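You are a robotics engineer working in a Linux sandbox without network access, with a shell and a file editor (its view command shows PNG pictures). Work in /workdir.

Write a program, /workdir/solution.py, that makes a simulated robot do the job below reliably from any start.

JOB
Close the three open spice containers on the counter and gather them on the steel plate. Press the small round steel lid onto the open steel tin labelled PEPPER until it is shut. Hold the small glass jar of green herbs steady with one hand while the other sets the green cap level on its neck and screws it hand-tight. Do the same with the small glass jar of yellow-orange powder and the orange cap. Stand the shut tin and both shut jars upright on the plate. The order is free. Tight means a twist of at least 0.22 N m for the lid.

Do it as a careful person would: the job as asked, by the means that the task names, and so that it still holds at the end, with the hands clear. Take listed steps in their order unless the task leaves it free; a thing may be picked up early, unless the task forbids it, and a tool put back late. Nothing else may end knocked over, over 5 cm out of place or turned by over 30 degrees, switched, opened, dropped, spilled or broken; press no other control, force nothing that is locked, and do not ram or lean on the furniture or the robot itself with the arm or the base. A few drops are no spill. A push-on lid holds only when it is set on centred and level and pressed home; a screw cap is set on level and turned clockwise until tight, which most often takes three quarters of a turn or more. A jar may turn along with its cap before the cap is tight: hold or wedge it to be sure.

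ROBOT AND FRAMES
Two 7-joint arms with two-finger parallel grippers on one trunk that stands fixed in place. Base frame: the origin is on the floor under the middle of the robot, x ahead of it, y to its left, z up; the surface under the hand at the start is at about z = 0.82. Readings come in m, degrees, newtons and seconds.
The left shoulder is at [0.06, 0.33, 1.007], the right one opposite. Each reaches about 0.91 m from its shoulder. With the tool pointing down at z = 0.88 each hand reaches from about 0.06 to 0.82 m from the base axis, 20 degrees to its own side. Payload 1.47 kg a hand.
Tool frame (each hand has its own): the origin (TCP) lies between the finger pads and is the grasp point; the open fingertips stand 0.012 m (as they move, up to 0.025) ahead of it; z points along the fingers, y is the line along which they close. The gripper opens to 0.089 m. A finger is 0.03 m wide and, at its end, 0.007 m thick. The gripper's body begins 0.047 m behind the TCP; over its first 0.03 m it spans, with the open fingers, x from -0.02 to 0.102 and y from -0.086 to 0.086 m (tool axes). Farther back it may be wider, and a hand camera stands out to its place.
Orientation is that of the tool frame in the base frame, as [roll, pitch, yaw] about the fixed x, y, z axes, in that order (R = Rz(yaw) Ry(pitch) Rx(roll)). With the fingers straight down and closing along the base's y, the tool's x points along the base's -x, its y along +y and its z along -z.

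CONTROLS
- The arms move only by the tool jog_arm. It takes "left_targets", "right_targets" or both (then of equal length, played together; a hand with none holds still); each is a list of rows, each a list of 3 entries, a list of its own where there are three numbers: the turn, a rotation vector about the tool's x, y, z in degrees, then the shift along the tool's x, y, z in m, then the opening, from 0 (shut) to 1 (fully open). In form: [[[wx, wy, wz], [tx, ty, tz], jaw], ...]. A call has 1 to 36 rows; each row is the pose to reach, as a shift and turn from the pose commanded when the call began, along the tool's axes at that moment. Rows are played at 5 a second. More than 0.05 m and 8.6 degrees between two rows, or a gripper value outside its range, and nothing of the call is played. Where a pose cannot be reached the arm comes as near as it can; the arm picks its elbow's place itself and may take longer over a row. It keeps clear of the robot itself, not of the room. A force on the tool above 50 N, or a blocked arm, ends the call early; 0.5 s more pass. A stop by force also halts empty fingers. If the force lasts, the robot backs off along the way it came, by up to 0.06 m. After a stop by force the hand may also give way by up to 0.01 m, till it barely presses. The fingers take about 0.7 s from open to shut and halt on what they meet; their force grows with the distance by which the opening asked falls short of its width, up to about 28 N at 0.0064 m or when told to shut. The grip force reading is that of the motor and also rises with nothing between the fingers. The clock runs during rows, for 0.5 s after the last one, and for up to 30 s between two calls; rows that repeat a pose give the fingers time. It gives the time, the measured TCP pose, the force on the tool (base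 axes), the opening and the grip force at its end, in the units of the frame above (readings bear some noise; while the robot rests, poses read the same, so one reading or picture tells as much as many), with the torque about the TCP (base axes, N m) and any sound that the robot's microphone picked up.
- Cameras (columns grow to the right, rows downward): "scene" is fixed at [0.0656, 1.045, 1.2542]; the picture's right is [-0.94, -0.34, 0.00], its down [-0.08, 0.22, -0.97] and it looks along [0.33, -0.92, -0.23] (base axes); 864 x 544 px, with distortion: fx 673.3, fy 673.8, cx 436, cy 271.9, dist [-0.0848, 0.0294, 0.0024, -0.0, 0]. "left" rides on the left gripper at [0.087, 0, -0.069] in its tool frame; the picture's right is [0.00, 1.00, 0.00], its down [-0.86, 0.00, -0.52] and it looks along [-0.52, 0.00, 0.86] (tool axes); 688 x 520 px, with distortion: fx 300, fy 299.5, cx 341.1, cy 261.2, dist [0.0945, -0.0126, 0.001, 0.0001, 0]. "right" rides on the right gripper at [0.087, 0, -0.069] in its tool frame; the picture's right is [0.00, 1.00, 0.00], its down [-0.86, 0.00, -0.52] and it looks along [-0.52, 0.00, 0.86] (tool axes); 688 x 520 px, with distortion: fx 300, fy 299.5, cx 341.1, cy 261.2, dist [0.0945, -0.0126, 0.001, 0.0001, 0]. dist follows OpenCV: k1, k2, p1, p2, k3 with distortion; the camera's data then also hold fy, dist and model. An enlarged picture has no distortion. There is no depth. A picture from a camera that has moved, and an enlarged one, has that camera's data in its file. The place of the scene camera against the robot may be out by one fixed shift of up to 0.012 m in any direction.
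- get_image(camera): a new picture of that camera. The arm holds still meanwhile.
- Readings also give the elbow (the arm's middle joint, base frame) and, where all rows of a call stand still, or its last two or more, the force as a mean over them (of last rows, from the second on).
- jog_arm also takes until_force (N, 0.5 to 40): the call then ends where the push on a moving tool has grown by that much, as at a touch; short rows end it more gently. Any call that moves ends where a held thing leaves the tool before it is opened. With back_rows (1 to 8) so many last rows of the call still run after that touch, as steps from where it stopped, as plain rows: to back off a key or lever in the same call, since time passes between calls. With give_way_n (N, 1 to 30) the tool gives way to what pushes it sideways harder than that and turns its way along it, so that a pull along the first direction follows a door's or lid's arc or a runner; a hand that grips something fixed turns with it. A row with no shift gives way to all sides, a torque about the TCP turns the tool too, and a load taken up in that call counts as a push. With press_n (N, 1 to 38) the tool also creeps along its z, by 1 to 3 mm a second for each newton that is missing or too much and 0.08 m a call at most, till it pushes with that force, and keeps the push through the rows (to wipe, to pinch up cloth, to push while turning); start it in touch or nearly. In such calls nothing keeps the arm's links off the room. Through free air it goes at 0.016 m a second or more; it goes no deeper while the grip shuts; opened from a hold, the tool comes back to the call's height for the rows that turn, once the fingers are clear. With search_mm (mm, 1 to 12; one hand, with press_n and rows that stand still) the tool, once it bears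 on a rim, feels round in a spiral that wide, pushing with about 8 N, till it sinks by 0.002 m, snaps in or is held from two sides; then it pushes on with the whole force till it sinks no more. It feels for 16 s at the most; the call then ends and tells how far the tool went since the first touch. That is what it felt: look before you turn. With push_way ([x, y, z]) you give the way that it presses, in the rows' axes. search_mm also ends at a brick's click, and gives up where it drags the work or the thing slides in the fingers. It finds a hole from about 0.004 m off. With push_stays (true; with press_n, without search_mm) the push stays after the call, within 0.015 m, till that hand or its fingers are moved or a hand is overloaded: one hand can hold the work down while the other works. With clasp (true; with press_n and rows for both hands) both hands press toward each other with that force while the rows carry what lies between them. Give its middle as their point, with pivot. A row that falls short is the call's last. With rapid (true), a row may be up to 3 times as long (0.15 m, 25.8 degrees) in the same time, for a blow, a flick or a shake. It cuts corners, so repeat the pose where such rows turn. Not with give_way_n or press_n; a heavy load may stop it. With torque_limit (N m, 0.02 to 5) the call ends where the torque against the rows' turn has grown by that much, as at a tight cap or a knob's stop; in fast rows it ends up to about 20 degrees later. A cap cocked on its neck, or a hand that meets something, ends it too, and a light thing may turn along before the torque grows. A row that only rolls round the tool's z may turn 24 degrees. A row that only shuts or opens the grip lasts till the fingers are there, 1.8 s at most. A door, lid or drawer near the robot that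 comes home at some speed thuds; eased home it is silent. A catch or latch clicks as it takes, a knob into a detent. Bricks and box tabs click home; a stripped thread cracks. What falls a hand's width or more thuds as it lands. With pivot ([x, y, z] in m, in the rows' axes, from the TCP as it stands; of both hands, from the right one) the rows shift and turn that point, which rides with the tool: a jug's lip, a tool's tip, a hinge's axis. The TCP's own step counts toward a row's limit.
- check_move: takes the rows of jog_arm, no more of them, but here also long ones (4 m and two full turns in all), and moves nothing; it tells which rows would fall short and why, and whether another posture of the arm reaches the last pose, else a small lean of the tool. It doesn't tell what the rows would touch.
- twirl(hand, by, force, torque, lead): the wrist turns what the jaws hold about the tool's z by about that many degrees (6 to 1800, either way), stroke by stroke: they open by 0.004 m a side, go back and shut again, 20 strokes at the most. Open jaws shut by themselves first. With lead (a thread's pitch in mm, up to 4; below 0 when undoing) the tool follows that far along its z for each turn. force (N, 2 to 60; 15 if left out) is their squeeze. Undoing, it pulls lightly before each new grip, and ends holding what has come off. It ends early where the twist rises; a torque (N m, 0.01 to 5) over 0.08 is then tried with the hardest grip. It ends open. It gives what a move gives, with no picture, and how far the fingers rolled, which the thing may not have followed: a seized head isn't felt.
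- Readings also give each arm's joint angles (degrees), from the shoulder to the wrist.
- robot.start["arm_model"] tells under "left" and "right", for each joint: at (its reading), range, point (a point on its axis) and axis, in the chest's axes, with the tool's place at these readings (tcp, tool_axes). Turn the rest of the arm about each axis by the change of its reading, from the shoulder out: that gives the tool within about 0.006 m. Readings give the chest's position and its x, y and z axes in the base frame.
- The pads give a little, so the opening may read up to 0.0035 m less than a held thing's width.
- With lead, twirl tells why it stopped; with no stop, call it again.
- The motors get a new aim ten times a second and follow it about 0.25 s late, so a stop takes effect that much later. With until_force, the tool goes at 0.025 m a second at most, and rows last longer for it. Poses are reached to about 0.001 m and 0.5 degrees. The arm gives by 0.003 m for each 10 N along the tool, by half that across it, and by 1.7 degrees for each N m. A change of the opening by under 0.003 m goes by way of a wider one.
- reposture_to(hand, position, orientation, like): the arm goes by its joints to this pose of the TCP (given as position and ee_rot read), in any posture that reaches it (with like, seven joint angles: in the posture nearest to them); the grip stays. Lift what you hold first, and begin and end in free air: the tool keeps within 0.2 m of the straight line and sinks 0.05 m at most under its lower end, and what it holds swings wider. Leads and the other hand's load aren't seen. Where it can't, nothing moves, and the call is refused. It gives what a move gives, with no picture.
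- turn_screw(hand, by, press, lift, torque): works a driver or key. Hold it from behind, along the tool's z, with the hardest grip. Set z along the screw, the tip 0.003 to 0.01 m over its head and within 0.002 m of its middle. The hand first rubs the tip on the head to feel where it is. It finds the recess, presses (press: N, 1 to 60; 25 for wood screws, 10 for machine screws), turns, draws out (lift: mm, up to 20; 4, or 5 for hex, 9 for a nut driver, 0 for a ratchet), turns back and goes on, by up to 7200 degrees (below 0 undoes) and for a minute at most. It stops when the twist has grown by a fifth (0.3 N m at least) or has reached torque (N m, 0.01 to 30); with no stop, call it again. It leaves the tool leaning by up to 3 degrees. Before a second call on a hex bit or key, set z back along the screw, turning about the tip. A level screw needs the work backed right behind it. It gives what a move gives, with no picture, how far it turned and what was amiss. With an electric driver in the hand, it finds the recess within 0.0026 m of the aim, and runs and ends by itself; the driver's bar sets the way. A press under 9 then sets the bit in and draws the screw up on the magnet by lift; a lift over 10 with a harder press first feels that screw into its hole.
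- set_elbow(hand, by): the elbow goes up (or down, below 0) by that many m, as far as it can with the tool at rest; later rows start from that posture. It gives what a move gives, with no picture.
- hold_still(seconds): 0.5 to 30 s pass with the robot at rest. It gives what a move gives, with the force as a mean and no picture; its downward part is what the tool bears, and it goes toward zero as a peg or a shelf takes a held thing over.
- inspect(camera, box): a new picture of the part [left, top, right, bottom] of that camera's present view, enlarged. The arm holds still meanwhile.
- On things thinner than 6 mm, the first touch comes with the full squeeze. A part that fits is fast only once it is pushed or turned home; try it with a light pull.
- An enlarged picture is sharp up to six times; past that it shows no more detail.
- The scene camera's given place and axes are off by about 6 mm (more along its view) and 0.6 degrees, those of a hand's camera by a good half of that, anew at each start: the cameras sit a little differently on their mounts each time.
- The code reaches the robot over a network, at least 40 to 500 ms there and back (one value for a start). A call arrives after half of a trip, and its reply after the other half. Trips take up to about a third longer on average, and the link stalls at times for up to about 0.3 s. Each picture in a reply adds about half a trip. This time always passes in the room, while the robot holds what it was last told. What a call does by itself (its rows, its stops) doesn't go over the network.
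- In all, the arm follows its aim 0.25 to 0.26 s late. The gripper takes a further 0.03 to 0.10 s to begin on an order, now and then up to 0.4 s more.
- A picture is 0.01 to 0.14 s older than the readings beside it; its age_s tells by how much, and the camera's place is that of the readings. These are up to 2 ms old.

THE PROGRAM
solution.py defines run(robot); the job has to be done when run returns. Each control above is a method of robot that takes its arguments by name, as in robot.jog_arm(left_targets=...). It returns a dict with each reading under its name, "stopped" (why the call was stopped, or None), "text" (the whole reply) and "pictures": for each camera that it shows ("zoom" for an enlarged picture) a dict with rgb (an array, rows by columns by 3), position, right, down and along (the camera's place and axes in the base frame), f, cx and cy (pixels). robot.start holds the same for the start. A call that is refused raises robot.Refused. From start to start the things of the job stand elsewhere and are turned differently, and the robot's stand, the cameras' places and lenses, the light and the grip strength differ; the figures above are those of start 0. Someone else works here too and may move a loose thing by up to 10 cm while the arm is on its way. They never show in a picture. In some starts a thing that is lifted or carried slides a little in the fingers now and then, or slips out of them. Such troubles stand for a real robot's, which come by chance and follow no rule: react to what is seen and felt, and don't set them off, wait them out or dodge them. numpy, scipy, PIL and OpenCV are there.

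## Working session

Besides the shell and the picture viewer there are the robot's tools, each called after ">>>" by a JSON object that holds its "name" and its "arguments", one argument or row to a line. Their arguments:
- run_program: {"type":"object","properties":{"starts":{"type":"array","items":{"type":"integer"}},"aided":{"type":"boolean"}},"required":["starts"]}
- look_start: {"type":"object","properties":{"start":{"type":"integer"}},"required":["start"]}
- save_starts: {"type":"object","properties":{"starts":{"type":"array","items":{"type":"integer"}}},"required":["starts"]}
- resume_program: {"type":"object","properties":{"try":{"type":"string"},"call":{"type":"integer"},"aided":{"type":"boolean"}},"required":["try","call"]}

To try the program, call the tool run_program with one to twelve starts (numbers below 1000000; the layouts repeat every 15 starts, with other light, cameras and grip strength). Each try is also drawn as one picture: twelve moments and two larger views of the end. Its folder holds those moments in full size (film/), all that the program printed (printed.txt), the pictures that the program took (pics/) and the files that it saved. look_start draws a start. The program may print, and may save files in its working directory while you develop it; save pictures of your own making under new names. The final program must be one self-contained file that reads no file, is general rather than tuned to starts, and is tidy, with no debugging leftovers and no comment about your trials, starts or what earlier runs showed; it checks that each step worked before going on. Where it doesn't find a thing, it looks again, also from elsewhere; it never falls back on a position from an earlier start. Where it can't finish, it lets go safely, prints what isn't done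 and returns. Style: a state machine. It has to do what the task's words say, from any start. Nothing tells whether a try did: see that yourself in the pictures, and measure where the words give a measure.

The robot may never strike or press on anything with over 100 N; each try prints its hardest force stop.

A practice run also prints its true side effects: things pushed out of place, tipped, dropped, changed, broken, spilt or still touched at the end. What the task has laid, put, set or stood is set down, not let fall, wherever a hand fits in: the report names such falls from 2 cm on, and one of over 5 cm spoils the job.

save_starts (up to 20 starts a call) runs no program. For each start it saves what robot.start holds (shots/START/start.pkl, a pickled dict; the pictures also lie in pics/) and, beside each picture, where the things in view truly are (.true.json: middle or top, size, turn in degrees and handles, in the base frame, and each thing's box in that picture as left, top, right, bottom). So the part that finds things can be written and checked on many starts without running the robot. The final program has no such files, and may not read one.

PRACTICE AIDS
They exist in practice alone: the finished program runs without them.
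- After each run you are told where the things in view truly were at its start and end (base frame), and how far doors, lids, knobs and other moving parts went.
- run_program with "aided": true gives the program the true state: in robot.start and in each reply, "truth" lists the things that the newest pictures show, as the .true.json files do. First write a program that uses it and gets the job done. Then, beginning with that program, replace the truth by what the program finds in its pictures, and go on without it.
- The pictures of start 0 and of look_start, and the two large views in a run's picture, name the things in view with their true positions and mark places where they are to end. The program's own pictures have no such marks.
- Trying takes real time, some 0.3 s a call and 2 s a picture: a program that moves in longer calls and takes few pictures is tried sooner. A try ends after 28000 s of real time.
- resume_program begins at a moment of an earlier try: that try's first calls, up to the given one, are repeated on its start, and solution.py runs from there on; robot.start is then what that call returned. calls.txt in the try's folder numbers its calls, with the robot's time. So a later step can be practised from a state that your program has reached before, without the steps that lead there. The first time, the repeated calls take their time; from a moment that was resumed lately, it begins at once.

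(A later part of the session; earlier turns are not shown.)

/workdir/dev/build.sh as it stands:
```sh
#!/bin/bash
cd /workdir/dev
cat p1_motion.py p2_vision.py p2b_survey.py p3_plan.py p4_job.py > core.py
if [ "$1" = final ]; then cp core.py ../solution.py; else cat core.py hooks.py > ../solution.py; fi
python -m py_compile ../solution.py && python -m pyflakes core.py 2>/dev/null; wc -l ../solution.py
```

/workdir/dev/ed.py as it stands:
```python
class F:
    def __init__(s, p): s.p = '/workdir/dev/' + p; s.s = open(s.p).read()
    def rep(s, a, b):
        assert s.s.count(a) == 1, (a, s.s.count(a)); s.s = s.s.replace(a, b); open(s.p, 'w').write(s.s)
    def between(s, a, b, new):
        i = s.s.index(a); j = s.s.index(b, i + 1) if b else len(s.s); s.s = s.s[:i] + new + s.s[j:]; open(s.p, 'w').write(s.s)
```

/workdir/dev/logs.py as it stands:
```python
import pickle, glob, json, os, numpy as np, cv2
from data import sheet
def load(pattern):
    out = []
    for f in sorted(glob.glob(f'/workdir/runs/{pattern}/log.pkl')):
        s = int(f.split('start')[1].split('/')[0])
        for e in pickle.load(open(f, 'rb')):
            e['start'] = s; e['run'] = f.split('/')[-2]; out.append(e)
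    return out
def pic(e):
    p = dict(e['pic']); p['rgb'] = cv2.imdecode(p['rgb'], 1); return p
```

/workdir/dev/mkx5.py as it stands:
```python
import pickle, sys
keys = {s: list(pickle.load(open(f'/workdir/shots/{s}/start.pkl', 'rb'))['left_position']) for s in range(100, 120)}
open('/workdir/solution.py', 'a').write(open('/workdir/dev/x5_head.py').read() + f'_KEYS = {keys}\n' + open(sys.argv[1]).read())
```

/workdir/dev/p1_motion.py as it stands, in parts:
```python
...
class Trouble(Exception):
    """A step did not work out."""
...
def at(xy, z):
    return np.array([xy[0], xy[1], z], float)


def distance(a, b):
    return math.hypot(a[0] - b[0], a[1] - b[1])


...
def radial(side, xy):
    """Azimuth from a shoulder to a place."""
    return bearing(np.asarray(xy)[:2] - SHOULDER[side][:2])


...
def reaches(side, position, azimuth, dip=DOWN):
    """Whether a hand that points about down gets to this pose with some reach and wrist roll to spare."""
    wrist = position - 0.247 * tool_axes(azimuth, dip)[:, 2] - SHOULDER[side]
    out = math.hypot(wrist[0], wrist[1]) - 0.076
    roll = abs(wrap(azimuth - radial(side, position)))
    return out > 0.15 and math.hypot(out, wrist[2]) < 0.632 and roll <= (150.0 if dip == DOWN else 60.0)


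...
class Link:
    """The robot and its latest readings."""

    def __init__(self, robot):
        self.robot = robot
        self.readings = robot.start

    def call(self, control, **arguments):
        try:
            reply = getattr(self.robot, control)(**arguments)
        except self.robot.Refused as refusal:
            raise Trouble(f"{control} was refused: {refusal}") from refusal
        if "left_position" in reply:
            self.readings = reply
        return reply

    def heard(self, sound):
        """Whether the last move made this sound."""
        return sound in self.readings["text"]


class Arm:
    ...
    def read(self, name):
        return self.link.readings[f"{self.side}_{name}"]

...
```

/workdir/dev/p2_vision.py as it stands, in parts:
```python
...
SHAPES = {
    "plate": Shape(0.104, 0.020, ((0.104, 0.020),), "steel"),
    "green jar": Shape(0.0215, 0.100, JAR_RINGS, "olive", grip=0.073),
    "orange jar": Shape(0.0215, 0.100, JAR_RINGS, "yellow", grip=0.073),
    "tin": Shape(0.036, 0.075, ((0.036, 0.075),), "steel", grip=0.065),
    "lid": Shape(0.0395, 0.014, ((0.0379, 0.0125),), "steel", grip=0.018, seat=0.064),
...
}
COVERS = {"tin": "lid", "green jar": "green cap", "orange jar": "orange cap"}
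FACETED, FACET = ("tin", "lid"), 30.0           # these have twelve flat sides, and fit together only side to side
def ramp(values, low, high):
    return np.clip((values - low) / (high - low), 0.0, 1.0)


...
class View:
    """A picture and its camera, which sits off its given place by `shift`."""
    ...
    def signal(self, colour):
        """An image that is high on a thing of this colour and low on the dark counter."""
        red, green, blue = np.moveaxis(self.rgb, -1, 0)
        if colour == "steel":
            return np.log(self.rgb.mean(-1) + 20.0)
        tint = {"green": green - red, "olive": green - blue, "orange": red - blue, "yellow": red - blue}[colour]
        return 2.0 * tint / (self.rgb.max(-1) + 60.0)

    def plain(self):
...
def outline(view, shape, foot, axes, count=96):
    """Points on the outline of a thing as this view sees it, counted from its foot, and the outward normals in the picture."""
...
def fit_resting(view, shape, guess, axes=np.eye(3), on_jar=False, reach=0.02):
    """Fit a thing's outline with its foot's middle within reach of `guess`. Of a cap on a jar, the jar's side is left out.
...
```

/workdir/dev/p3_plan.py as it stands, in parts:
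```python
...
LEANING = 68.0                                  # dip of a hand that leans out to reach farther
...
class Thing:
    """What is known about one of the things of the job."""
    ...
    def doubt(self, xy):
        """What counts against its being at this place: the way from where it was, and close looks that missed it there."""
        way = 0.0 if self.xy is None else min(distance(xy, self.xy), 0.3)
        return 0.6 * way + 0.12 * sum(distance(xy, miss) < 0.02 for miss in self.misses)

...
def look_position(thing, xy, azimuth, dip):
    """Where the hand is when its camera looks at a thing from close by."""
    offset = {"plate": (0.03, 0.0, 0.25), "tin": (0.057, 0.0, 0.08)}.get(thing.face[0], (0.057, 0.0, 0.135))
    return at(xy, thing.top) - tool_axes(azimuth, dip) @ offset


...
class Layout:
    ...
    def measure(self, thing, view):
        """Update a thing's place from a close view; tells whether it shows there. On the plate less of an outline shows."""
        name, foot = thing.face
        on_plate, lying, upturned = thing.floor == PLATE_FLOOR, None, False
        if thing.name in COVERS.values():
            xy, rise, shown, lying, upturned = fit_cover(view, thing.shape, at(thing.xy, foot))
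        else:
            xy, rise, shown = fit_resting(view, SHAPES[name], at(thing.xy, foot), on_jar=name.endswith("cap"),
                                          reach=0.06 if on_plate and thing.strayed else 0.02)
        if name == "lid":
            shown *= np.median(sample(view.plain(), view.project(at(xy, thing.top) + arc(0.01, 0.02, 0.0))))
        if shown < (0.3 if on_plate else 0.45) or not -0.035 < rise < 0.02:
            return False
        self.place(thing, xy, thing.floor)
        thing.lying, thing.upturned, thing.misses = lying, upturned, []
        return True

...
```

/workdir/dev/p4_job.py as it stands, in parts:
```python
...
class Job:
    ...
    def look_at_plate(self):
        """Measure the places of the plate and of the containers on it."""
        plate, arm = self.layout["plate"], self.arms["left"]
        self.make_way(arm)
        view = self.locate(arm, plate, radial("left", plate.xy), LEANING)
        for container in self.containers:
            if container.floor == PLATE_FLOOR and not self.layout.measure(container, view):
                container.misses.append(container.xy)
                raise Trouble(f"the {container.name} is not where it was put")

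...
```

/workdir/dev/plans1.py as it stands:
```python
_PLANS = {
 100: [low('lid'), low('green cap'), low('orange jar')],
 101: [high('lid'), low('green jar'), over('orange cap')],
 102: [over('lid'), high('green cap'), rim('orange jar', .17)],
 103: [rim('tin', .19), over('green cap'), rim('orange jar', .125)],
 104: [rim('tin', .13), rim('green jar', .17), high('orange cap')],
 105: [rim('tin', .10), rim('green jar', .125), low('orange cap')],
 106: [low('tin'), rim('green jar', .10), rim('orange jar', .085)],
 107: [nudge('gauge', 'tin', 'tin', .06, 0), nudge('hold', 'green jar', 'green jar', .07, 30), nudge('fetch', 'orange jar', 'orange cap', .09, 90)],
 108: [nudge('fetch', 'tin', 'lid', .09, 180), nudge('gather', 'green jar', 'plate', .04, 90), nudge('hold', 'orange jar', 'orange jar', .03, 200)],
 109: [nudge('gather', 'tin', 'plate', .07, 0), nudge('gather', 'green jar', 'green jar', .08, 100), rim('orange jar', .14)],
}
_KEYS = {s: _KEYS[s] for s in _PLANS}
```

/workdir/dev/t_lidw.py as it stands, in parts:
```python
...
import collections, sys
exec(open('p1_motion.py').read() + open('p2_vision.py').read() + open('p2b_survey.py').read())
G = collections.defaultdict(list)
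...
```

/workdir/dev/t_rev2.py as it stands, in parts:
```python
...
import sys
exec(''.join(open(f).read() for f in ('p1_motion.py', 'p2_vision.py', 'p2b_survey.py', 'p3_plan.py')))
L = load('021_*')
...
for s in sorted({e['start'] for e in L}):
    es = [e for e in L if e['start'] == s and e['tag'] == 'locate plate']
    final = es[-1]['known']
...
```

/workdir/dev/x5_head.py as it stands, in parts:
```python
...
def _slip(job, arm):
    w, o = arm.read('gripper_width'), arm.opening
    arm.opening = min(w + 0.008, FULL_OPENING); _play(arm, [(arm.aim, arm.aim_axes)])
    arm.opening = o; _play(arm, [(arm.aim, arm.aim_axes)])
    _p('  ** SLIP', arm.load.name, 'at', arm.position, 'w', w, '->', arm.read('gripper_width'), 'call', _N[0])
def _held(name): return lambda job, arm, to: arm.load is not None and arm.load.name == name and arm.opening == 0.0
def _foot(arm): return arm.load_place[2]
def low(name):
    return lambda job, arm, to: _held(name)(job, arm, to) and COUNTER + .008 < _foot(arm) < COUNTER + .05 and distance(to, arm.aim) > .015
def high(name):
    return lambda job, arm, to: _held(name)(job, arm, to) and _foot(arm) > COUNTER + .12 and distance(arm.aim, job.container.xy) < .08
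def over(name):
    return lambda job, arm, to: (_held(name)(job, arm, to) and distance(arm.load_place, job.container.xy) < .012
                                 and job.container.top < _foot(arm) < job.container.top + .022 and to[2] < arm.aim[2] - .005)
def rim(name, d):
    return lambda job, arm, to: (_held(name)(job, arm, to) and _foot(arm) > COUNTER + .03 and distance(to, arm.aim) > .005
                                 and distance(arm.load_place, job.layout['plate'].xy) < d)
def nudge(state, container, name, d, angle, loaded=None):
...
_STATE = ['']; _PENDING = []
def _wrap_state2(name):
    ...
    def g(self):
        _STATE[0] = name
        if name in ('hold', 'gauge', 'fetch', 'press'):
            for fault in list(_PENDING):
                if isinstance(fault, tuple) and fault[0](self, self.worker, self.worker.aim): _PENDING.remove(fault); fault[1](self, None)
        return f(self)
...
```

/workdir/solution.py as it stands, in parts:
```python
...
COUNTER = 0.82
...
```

View /tmp/a.png

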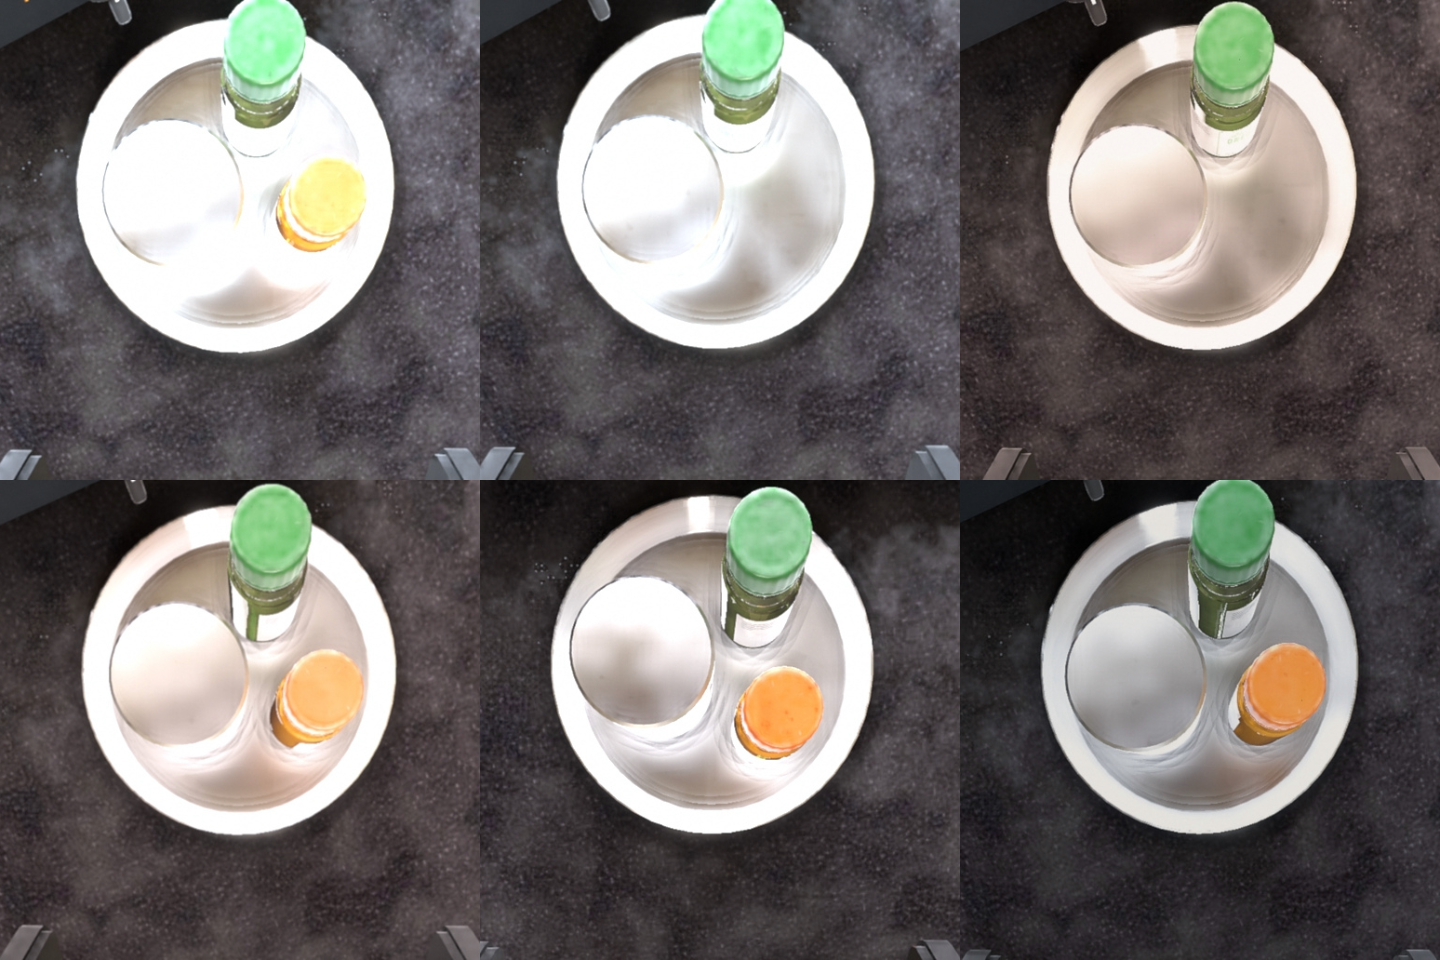

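```bash
cd /workdir/dev; export PYTHONPATH=$PYTHONPATH:/workdir/dev; cat > t_seam.py <<'EOF'
from logs import *
import sys
exec(''.join(open(f).read() for f in ('p1_motion.py', 'p2_vision.py', 'p2b_survey.py', 'p3_plan.py')))
_sig = View.signal
K, D = int(sys.argv[1]), float(sys.argv[2])
def signal(self, colour):
    if colour != 'seam': return _sig(self, colour)
    grey = self.rgb.mean(-1)
    return -ramp(cv2.morphologyEx(grey, cv2.MORPH_BLACKHAT, np.ones((K, K))), 3.0, D)
View.signal = signal
res = {}; rng = np.random.default_rng(0)
for run in ('021', '023', '024'):
  L = load(run + '_*')
  for s in sorted({e['start'] for e in L}):
    es = [e for e in L if e['start'] == s and e['tag'] == 'locate plate']
    on = [e['known']['tin'] for e in es if e['known']['tin'][1] > .822]
    plate = es[0]['known']['plate'][0]
    xy0 = on[0][0] if on else plate + (0, .036)
    for i, e in enumerate(es):
        v = View(pic(e), Rotation.from_euler('xyz', e['readings'][e['side'] + '_ee_rot'], degrees=True).as_matrix() @ e['mount'])
        there = i > 0 and not (run == '021' and s == 73)
        for reach in (.02, .06):
            xy, rise, shown = fit_resting(v, replace(SHAPES['lid'], colour='seam'), at(xy0 + (rng.uniform(-.008, .008, 2) if reach < .03 else np.array([.03, -.02])), .888), reach=reach)
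            res.setdefault((there, reach), []).append((round(shown, 2), round(rise * 1000), round(distance(xy, xy0) * 1000), s))
for k, v in sorted(res.items()):
    v = [(float(a), *b) for a, *b in sorted(v)]; print(k, len(v), v[:5] if k[0] else v[-5:], 'maxerr', max(c[2] for c in v) if k[0] else '')
EOF
(python t_seam.py 7 20 > /tmp/o1 & python t_seam.py 7 40 > /tmp/o2; wait); cat /tmp/o1 /tmp/o2
```

```text
(False, 0.02) 28 [(0.17, -1, 11, 68), (0.17, 19, 19, 70), (0.17, 32, 16, 60), (0.18, 6, 18, 10), (0.22, 56, 19, 1)] maxerr 
(False, 0.06) 28 [(0.19, 2, 82, 65), (0.21, -2, 82, 7), (0.22, 6, 38, 13), (0.24, -1, 82, 67), (0.31, 6, 28, 73)] maxerr 
(True, 0.02) 82 [(0.31, -8, 1, 3), (0.34, -1, 4, 12), (0.34, 2, 3, 0), (0.36, 1, 5, 12), (0.36, 1, 5, 12)] maxerr 5
(True, 0.06) 82 [(0.33, 2, 5, 12), (0.35, 1, 5, 12), (0.38, -1, 2, 66), (0.38, 1, 5, 12), (0.38, 2, 2, 13)] maxerr 5
(False, 0.02) 28 [(0.12, 72, 21, 68), (0.14, 20, 19, 10), (0.15, 13, 16, 73), (0.15, 92, 31, 13), (0.16, 83, 26, 73)] maxerr 
(False, 0.06) 28 [(0.14, 39, 15, 70), (0.15, 38, 26, 60), (0.15, 51, 28, 73), (0.17, 16, 77, 10), (0.22, 3, 28, 73)] maxerr 
(True, 0.02) 82 [(0.31, 0, 2, 61), (0.32, 2, 3, 3), (0.33, -1, 2, 61), (0.34, -7, 1, 66), (0.34, -3, 2, 3)] maxerr 5
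(True, 0.06) 82 [(0.27, -7, 1, 3), (0.31, 4, 3, 63), (0.32, -3, 2, 61), (0.34, -3, 2, 3), (0.34, -2, 1, 61)] maxerr 5
```

```bash
cd /workdir/dev; export PYTHONPATH=$PYTHONPATH:/workdir/dev; cat > /tmp/v.py <<'EOF'
from logs import *
exec(''.join(open(f).read() for f in ('p1_motion.py', 'p2_vision.py', 'p2b_survey.py', 'p3_plan.py')))
ims = []
for r, s, n in ((24, 5, 441), (24, 12, None), (24, 3, None), (21, 66, None), (21, 73, None), (24, 10, 104)):
    L = load(f'0{r}_start{s}')
    e = [e for e in L if e['tag'] == 'locate plate' and (n is None or e['n'] == n)][-1]
    im = pic(e)['rgb']; h, w = im.shape[:2]
    g = im.astype(np.float32).mean(-1)
    b = ramp(cv2.morphologyEx(g, cv2.MORPH_BLACKHAT, np.ones((7, 7))), 3, 20)
    ims.append(cv2.resize((255 * (1 - b)).astype(np.uint8)[:400, 144:544], (440, 440)))
cv2.imwrite('/tmp/a.png', np.vstack([np.hstack(ims[:3]), np.hstack(ims[3:])]))
EOF
python /tmp/v.py
```

```text
(no output)
```

View /tmp/a.png

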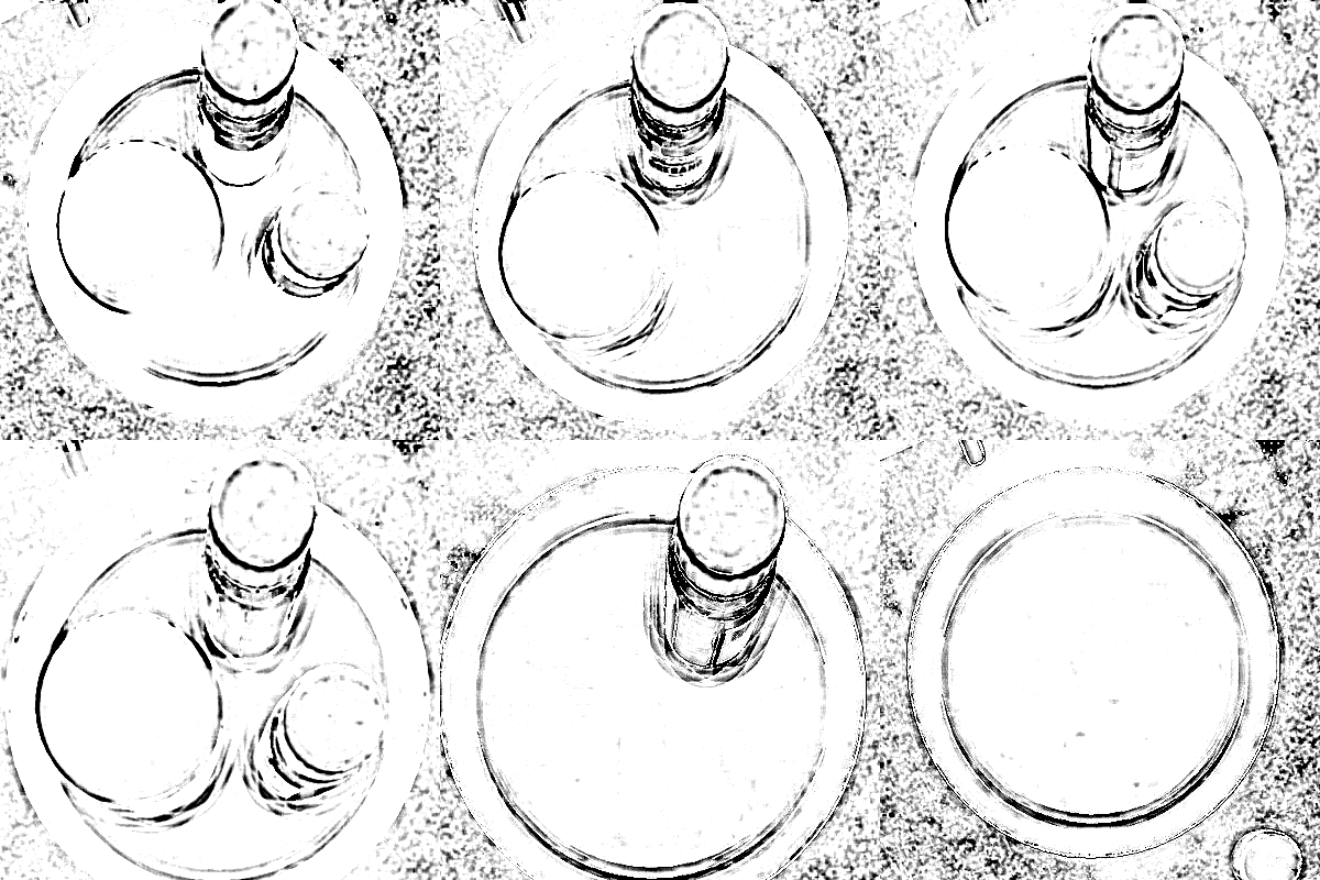

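```bash
cd /workdir/dev; export PYTHONPATH=$PYTHONPATH:/workdir/dev; sed -i 's/cv2.MORPH_BLACKHAT, np.ones((K, K))), 3.0, D)/cv2.MORPH_GRADIENT, np.ones((K, K))), float(sys.argv[3]), D)/' t_seam.py
(python t_seam.py 3 20 5 > /tmp/o1 & python t_seam.py 3 35 6 > /tmp/o2; wait); cat /tmp/o1 /tmp/o2
```

```text
(False, 0.02) 28 [(0.18, 10, 11, 1), (0.19, 1, 10, 13), (0.2, 33, 26, 14), (0.21, 39, 23, 11), (0.24, 54, 24, 6)] maxerr 
(False, 0.06) 28 [(0.25, -6, 81, 7), (0.28, -9, 28, 73), (0.28, -3, 83, 60), (0.28, -1, 76, 4), (0.3, 2, 81, 0)] maxerr 
(True, 0.02) 82 [(0.35, 1, 3, 5), (0.36, 3, 3, 13), (0.38, 3, 3, 7), (0.39, 1, 3, 2), (0.39, 4, 3, 3)] maxerr 4
(True, 0.06) 82 [(0.36, -1, 3, 5), (0.36, 3, 4, 2), (0.39, -1, 2, 4), (0.39, 4, 3, 7), (0.4, 2, 3, 1)] maxerr 4
(False, 0.02) 28 [(0.16, 16, 21, 11), (0.17, 8, 12, 73), (0.17, 10, 17, 8), (0.17, 20, 9, 13), (0.19, 7, 13, 73)] maxerr 
(False, 0.06) 28 [(0.21, 61, 23, 8), (0.22, 1, 83, 60), (0.24, -9, 82, 67), (0.25, -2, 82, 0), (0.26, 3, 25, 73)] maxerr 
(True, 0.02) 82 [(0.39, 3, 3, 0), (0.39, 3, 3, 1), (0.4, 6, 3, 0), (0.41, -1, 1, 70), (0.41, 2, 3, 7)] maxerr 4
(True, 0.06) 82 [(0.34, 4, 4, 2), (0.39, 3, 3, 7), (0.4, 3, 3, 1), (0.4, 4, 2, 12), (0.4, 4, 3, 2)] maxerr 4
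```

```bash
cd /workdir/dev; export PYTHONPATH=$PYTHONPATH:/workdir/dev; sed -i "s/replace(SHAPES\['lid'\], colour='seam')/replace(SHAPES['lid'], colour='seam', rings=((float(sys.argv[4]), .014),))/" t_seam.py
(python t_seam.py 3 35 6 .0355 > /tmp/o1 & python t_seam.py 3 20 5 .0355 > /tmp/o2; wait); cat /tmp/o1 /tmp/o2
```

```text
(False, 0.02) 28 [(0.16, 12, 26, 69), (0.16, 13, 18, 8), (0.16, 15, 11, 13), (0.17, 16, 13, 10), (0.19, 0, 7, 73)] maxerr 
(False, 0.06) 28 [(0.22, 4, 80, 65), (0.23, 3, 81, 7), (0.25, 5, 81, 67), (0.25, 5, 84, 12), (0.28, -4, 33, 73)] maxerr 
(True, 0.02) 82 [(0.67, -2, 1, 5), (0.68, -1, 1, 5), (0.72, -3, 1, 66), (0.72, -2, 1, 6), (0.72, -1, 1, 5)] maxerr 6
(True, 0.06) 82 [(0.67, -2, 1, 5), (0.69, -1, 1, 5), (0.72, -3, 1, 66), (0.72, -2, 1, 6), (0.73, 0, 1, 5)] maxerr 6
(False, 0.02) 28 [(0.18, 9, 12, 13), (0.19, 4, 23, 69), (0.22, 23, 27, 14), (0.22, 61, 24, 6), (0.24, 3, 6, 73)] maxerr 
(False, 0.06) 28 [(0.26, 5, 81, 7), (0.28, 2, 76, 70), (0.28, 8, 29, 73), (0.31, 3, 81, 65), (0.32, 5, 81, 67)] maxerr 
(True, 0.02) 82 [(0.73, -1, 1, 5), (0.75, -2, 1, 5), (0.78, -4, 0, 2), (0.78, -4, 1, 66), (0.8, -4, 0, 66)] maxerr 6
(True, 0.06) 82 [(0.69, 2, 1, 66), (0.75, -1, 1, 5), (0.76, -1, 1, 5), (0.78, -4, 0, 2), (0.79, -3, 1, 6)] maxerr 6
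```

```bash
cd /workdir/dev; python - <<'EOF'
from ed import F
f = F('p2_vision.py')
f.rep('''COVERS = {"tin": "lid",''', '''LID_FACE = replace(SHAPES["lid"], rings=((0.0355, 0.014),), colour="smooth")      # tells the lid from the plate under it
COVERS = {"tin": "lid",''')
f.rep('''        """An image that is high on a thing of this colour and low on the dark counter."""''', '''        """An image that is high on a thing of this colour and falls at its outline."""''')
f.rep('''            return np.log(self.rgb.mean(-1) + 20.0)
''', '''            return np.log(self.rgb.mean(-1) + 20.0)
        if colour == "smooth":
            return ramp(cv2.morphologyEx(self.rgb.mean(-1), cv2.MORPH_GRADIENT, np.ones((3, 3))), 35.0, 6.0)
''')
f = F('p3_plan.py')
f.rep('''        way = 0.0 if self.xy is None else min(distance(xy, self.xy), 0.3)
        return 0.6 * way + ''', '''        way = 0.0 if self.xy is None else distance(xy, self.xy)
        return 0.4 * way + 2.0 * way ** 2 + ''')
f.rep('''            xy, rise, shown = fit_resting(view, SHAPES[name], at(thing.xy, foot), on_jar=name.endswith("cap"),
                                          reach=0.06 if on_plate and thing.strayed else 0.02)''',
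'''            shape = LID_FACE if on_plate and name == "lid" else SHAPES[name]
            xy, rise, shown = fit_resting(view, shape, at(thing.xy, foot), on_jar=name.endswith("cap"),
                                          reach=0.06 if on_plate and thing.strayed else 0.02)''')
f.rep('if shown < (0.3 if on_plate else 0.45) or', 'if shown < (0.35 if on_plate else 0.45) or')
f.rep('"plate": (0.03, 0.0, 0.25)', '"plate": (0.0, 0.0, 0.25)')
f = F('p4_job.py')
f.rep('''                container.misses.append(container.xy)
                raise Trouble(f"the {container.name} is not where it was put")''', '''                if container.strayed:
                    container.misses.append(container.xy)
                container.strayed = True
                raise Trouble(f"the {container.name} is not where it was put")''')
EOF
cat > /tmp/t5.py <<'EOF'
exec(''.join(open(f).read() for f in ('p1_motion.py', 'p2_vision.py', 'p2b_survey.py', 'p3_plan.py')))
p = Thing('plate')
for xy in ((.69,.04),(.75,-.04),(.79,0),(.59,.14),(.49,.14),(.64,.27),(.54,.33)):
    az = radial('left', xy); pos = look_position(p, xy, az, LEANING); print(xy, pos.round(3), reaches('left', pos, az, LEANING))
EOF
python /tmp/t5.py
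```

```text
(0.69, 0.04) [0.605 0.079 1.072] True
(0.75, -0.04) [0.667 0.004 1.072] True
(0.79, 0) [0.705 0.039 1.072] True
(0.59, 0.14) [0.502 0.172 1.072] True
(0.49, 0.14) [0.404 0.178 1.072] True
(0.64, 0.27) [0.547 0.28  1.072] True
(0.54, 0.33) [0.446 0.33  1.072] True
```

```bash
cd /workdir/dev; python - <<'EOF'
from ed import F
f = F('x5_head.py')
f.rep('''_foot(arm) > COUNTER + .12 and distance(arm.aim, job.container.xy) < .08''', '''_foot(arm) > job.container.top + .008 and distance(to, arm.aim) > .01 and distance(arm.aim, job.container.xy) < d''')
f.rep('def high(name):', 'def high(name, d=.2):')
f.rep('''def rim(name, d):''', '''def waiting(name):
    return (lambda job, arm, to: _STATE[0] == 'hold' and arm.side == 'left' and arm.dip < 45 and _held(name)(job, job.arms['right'], to),
            lambda job, arm: _slip(job, job.arms['right']))
def rim(name, d):''')
f.rep("if name in ('hold', 'gauge', 'fetch', 'press'):", "if name in ('sight', 'gauge', 'fetch', 'press'):")
open('plans1.py', 'w').write('''_PLANS = {
 100: [low('lid'), low('green cap'), low('orange jar')],
 101: [high('lid'), low('green jar'), over('orange cap')],
 102: [over('lid'), high('green cap'), rim('orange jar', .17)],
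 103: [rim('tin', .19), waiting('green cap'), rim('orange jar', .125)],
 104: [rim('tin', .13), high('green cap', .045), high('orange cap')],
 105: [rim('tin', .10), waiting('orange cap'), rim('green jar', .125)],
 106: [high('lid', .05), high('orange cap', .045), rim('orange jar', .085)],
 107: [nudge('fetch', 'tin', 'tin', .06, 0), nudge('fetch', 'green jar', 'green jar', .07, 30), nudge('fetch', 'orange jar', 'orange cap', .09, 90)],
 108: [nudge('fetch', 'tin', 'lid', .09, 180), nudge('gather', 'green jar', 'plate', .04, 90), nudge('fetch', 'orange jar', 'orange jar', .02, 200)],
 109: [nudge('fetch', 'tin', 'tin', .025, 90), nudge('gather', 'tin', 'plate', .07, 0), nudge('fetch', 'green jar', 'green jar', .035, 100)],
}
_KEYS = {s: _KEYS[s] for s in _PLANS}
''')
EOF
./build.sh; python3 mkx5.py plans1.py; python -m py_compile ../solution.py
```

```text
1549 ../solution.py
```

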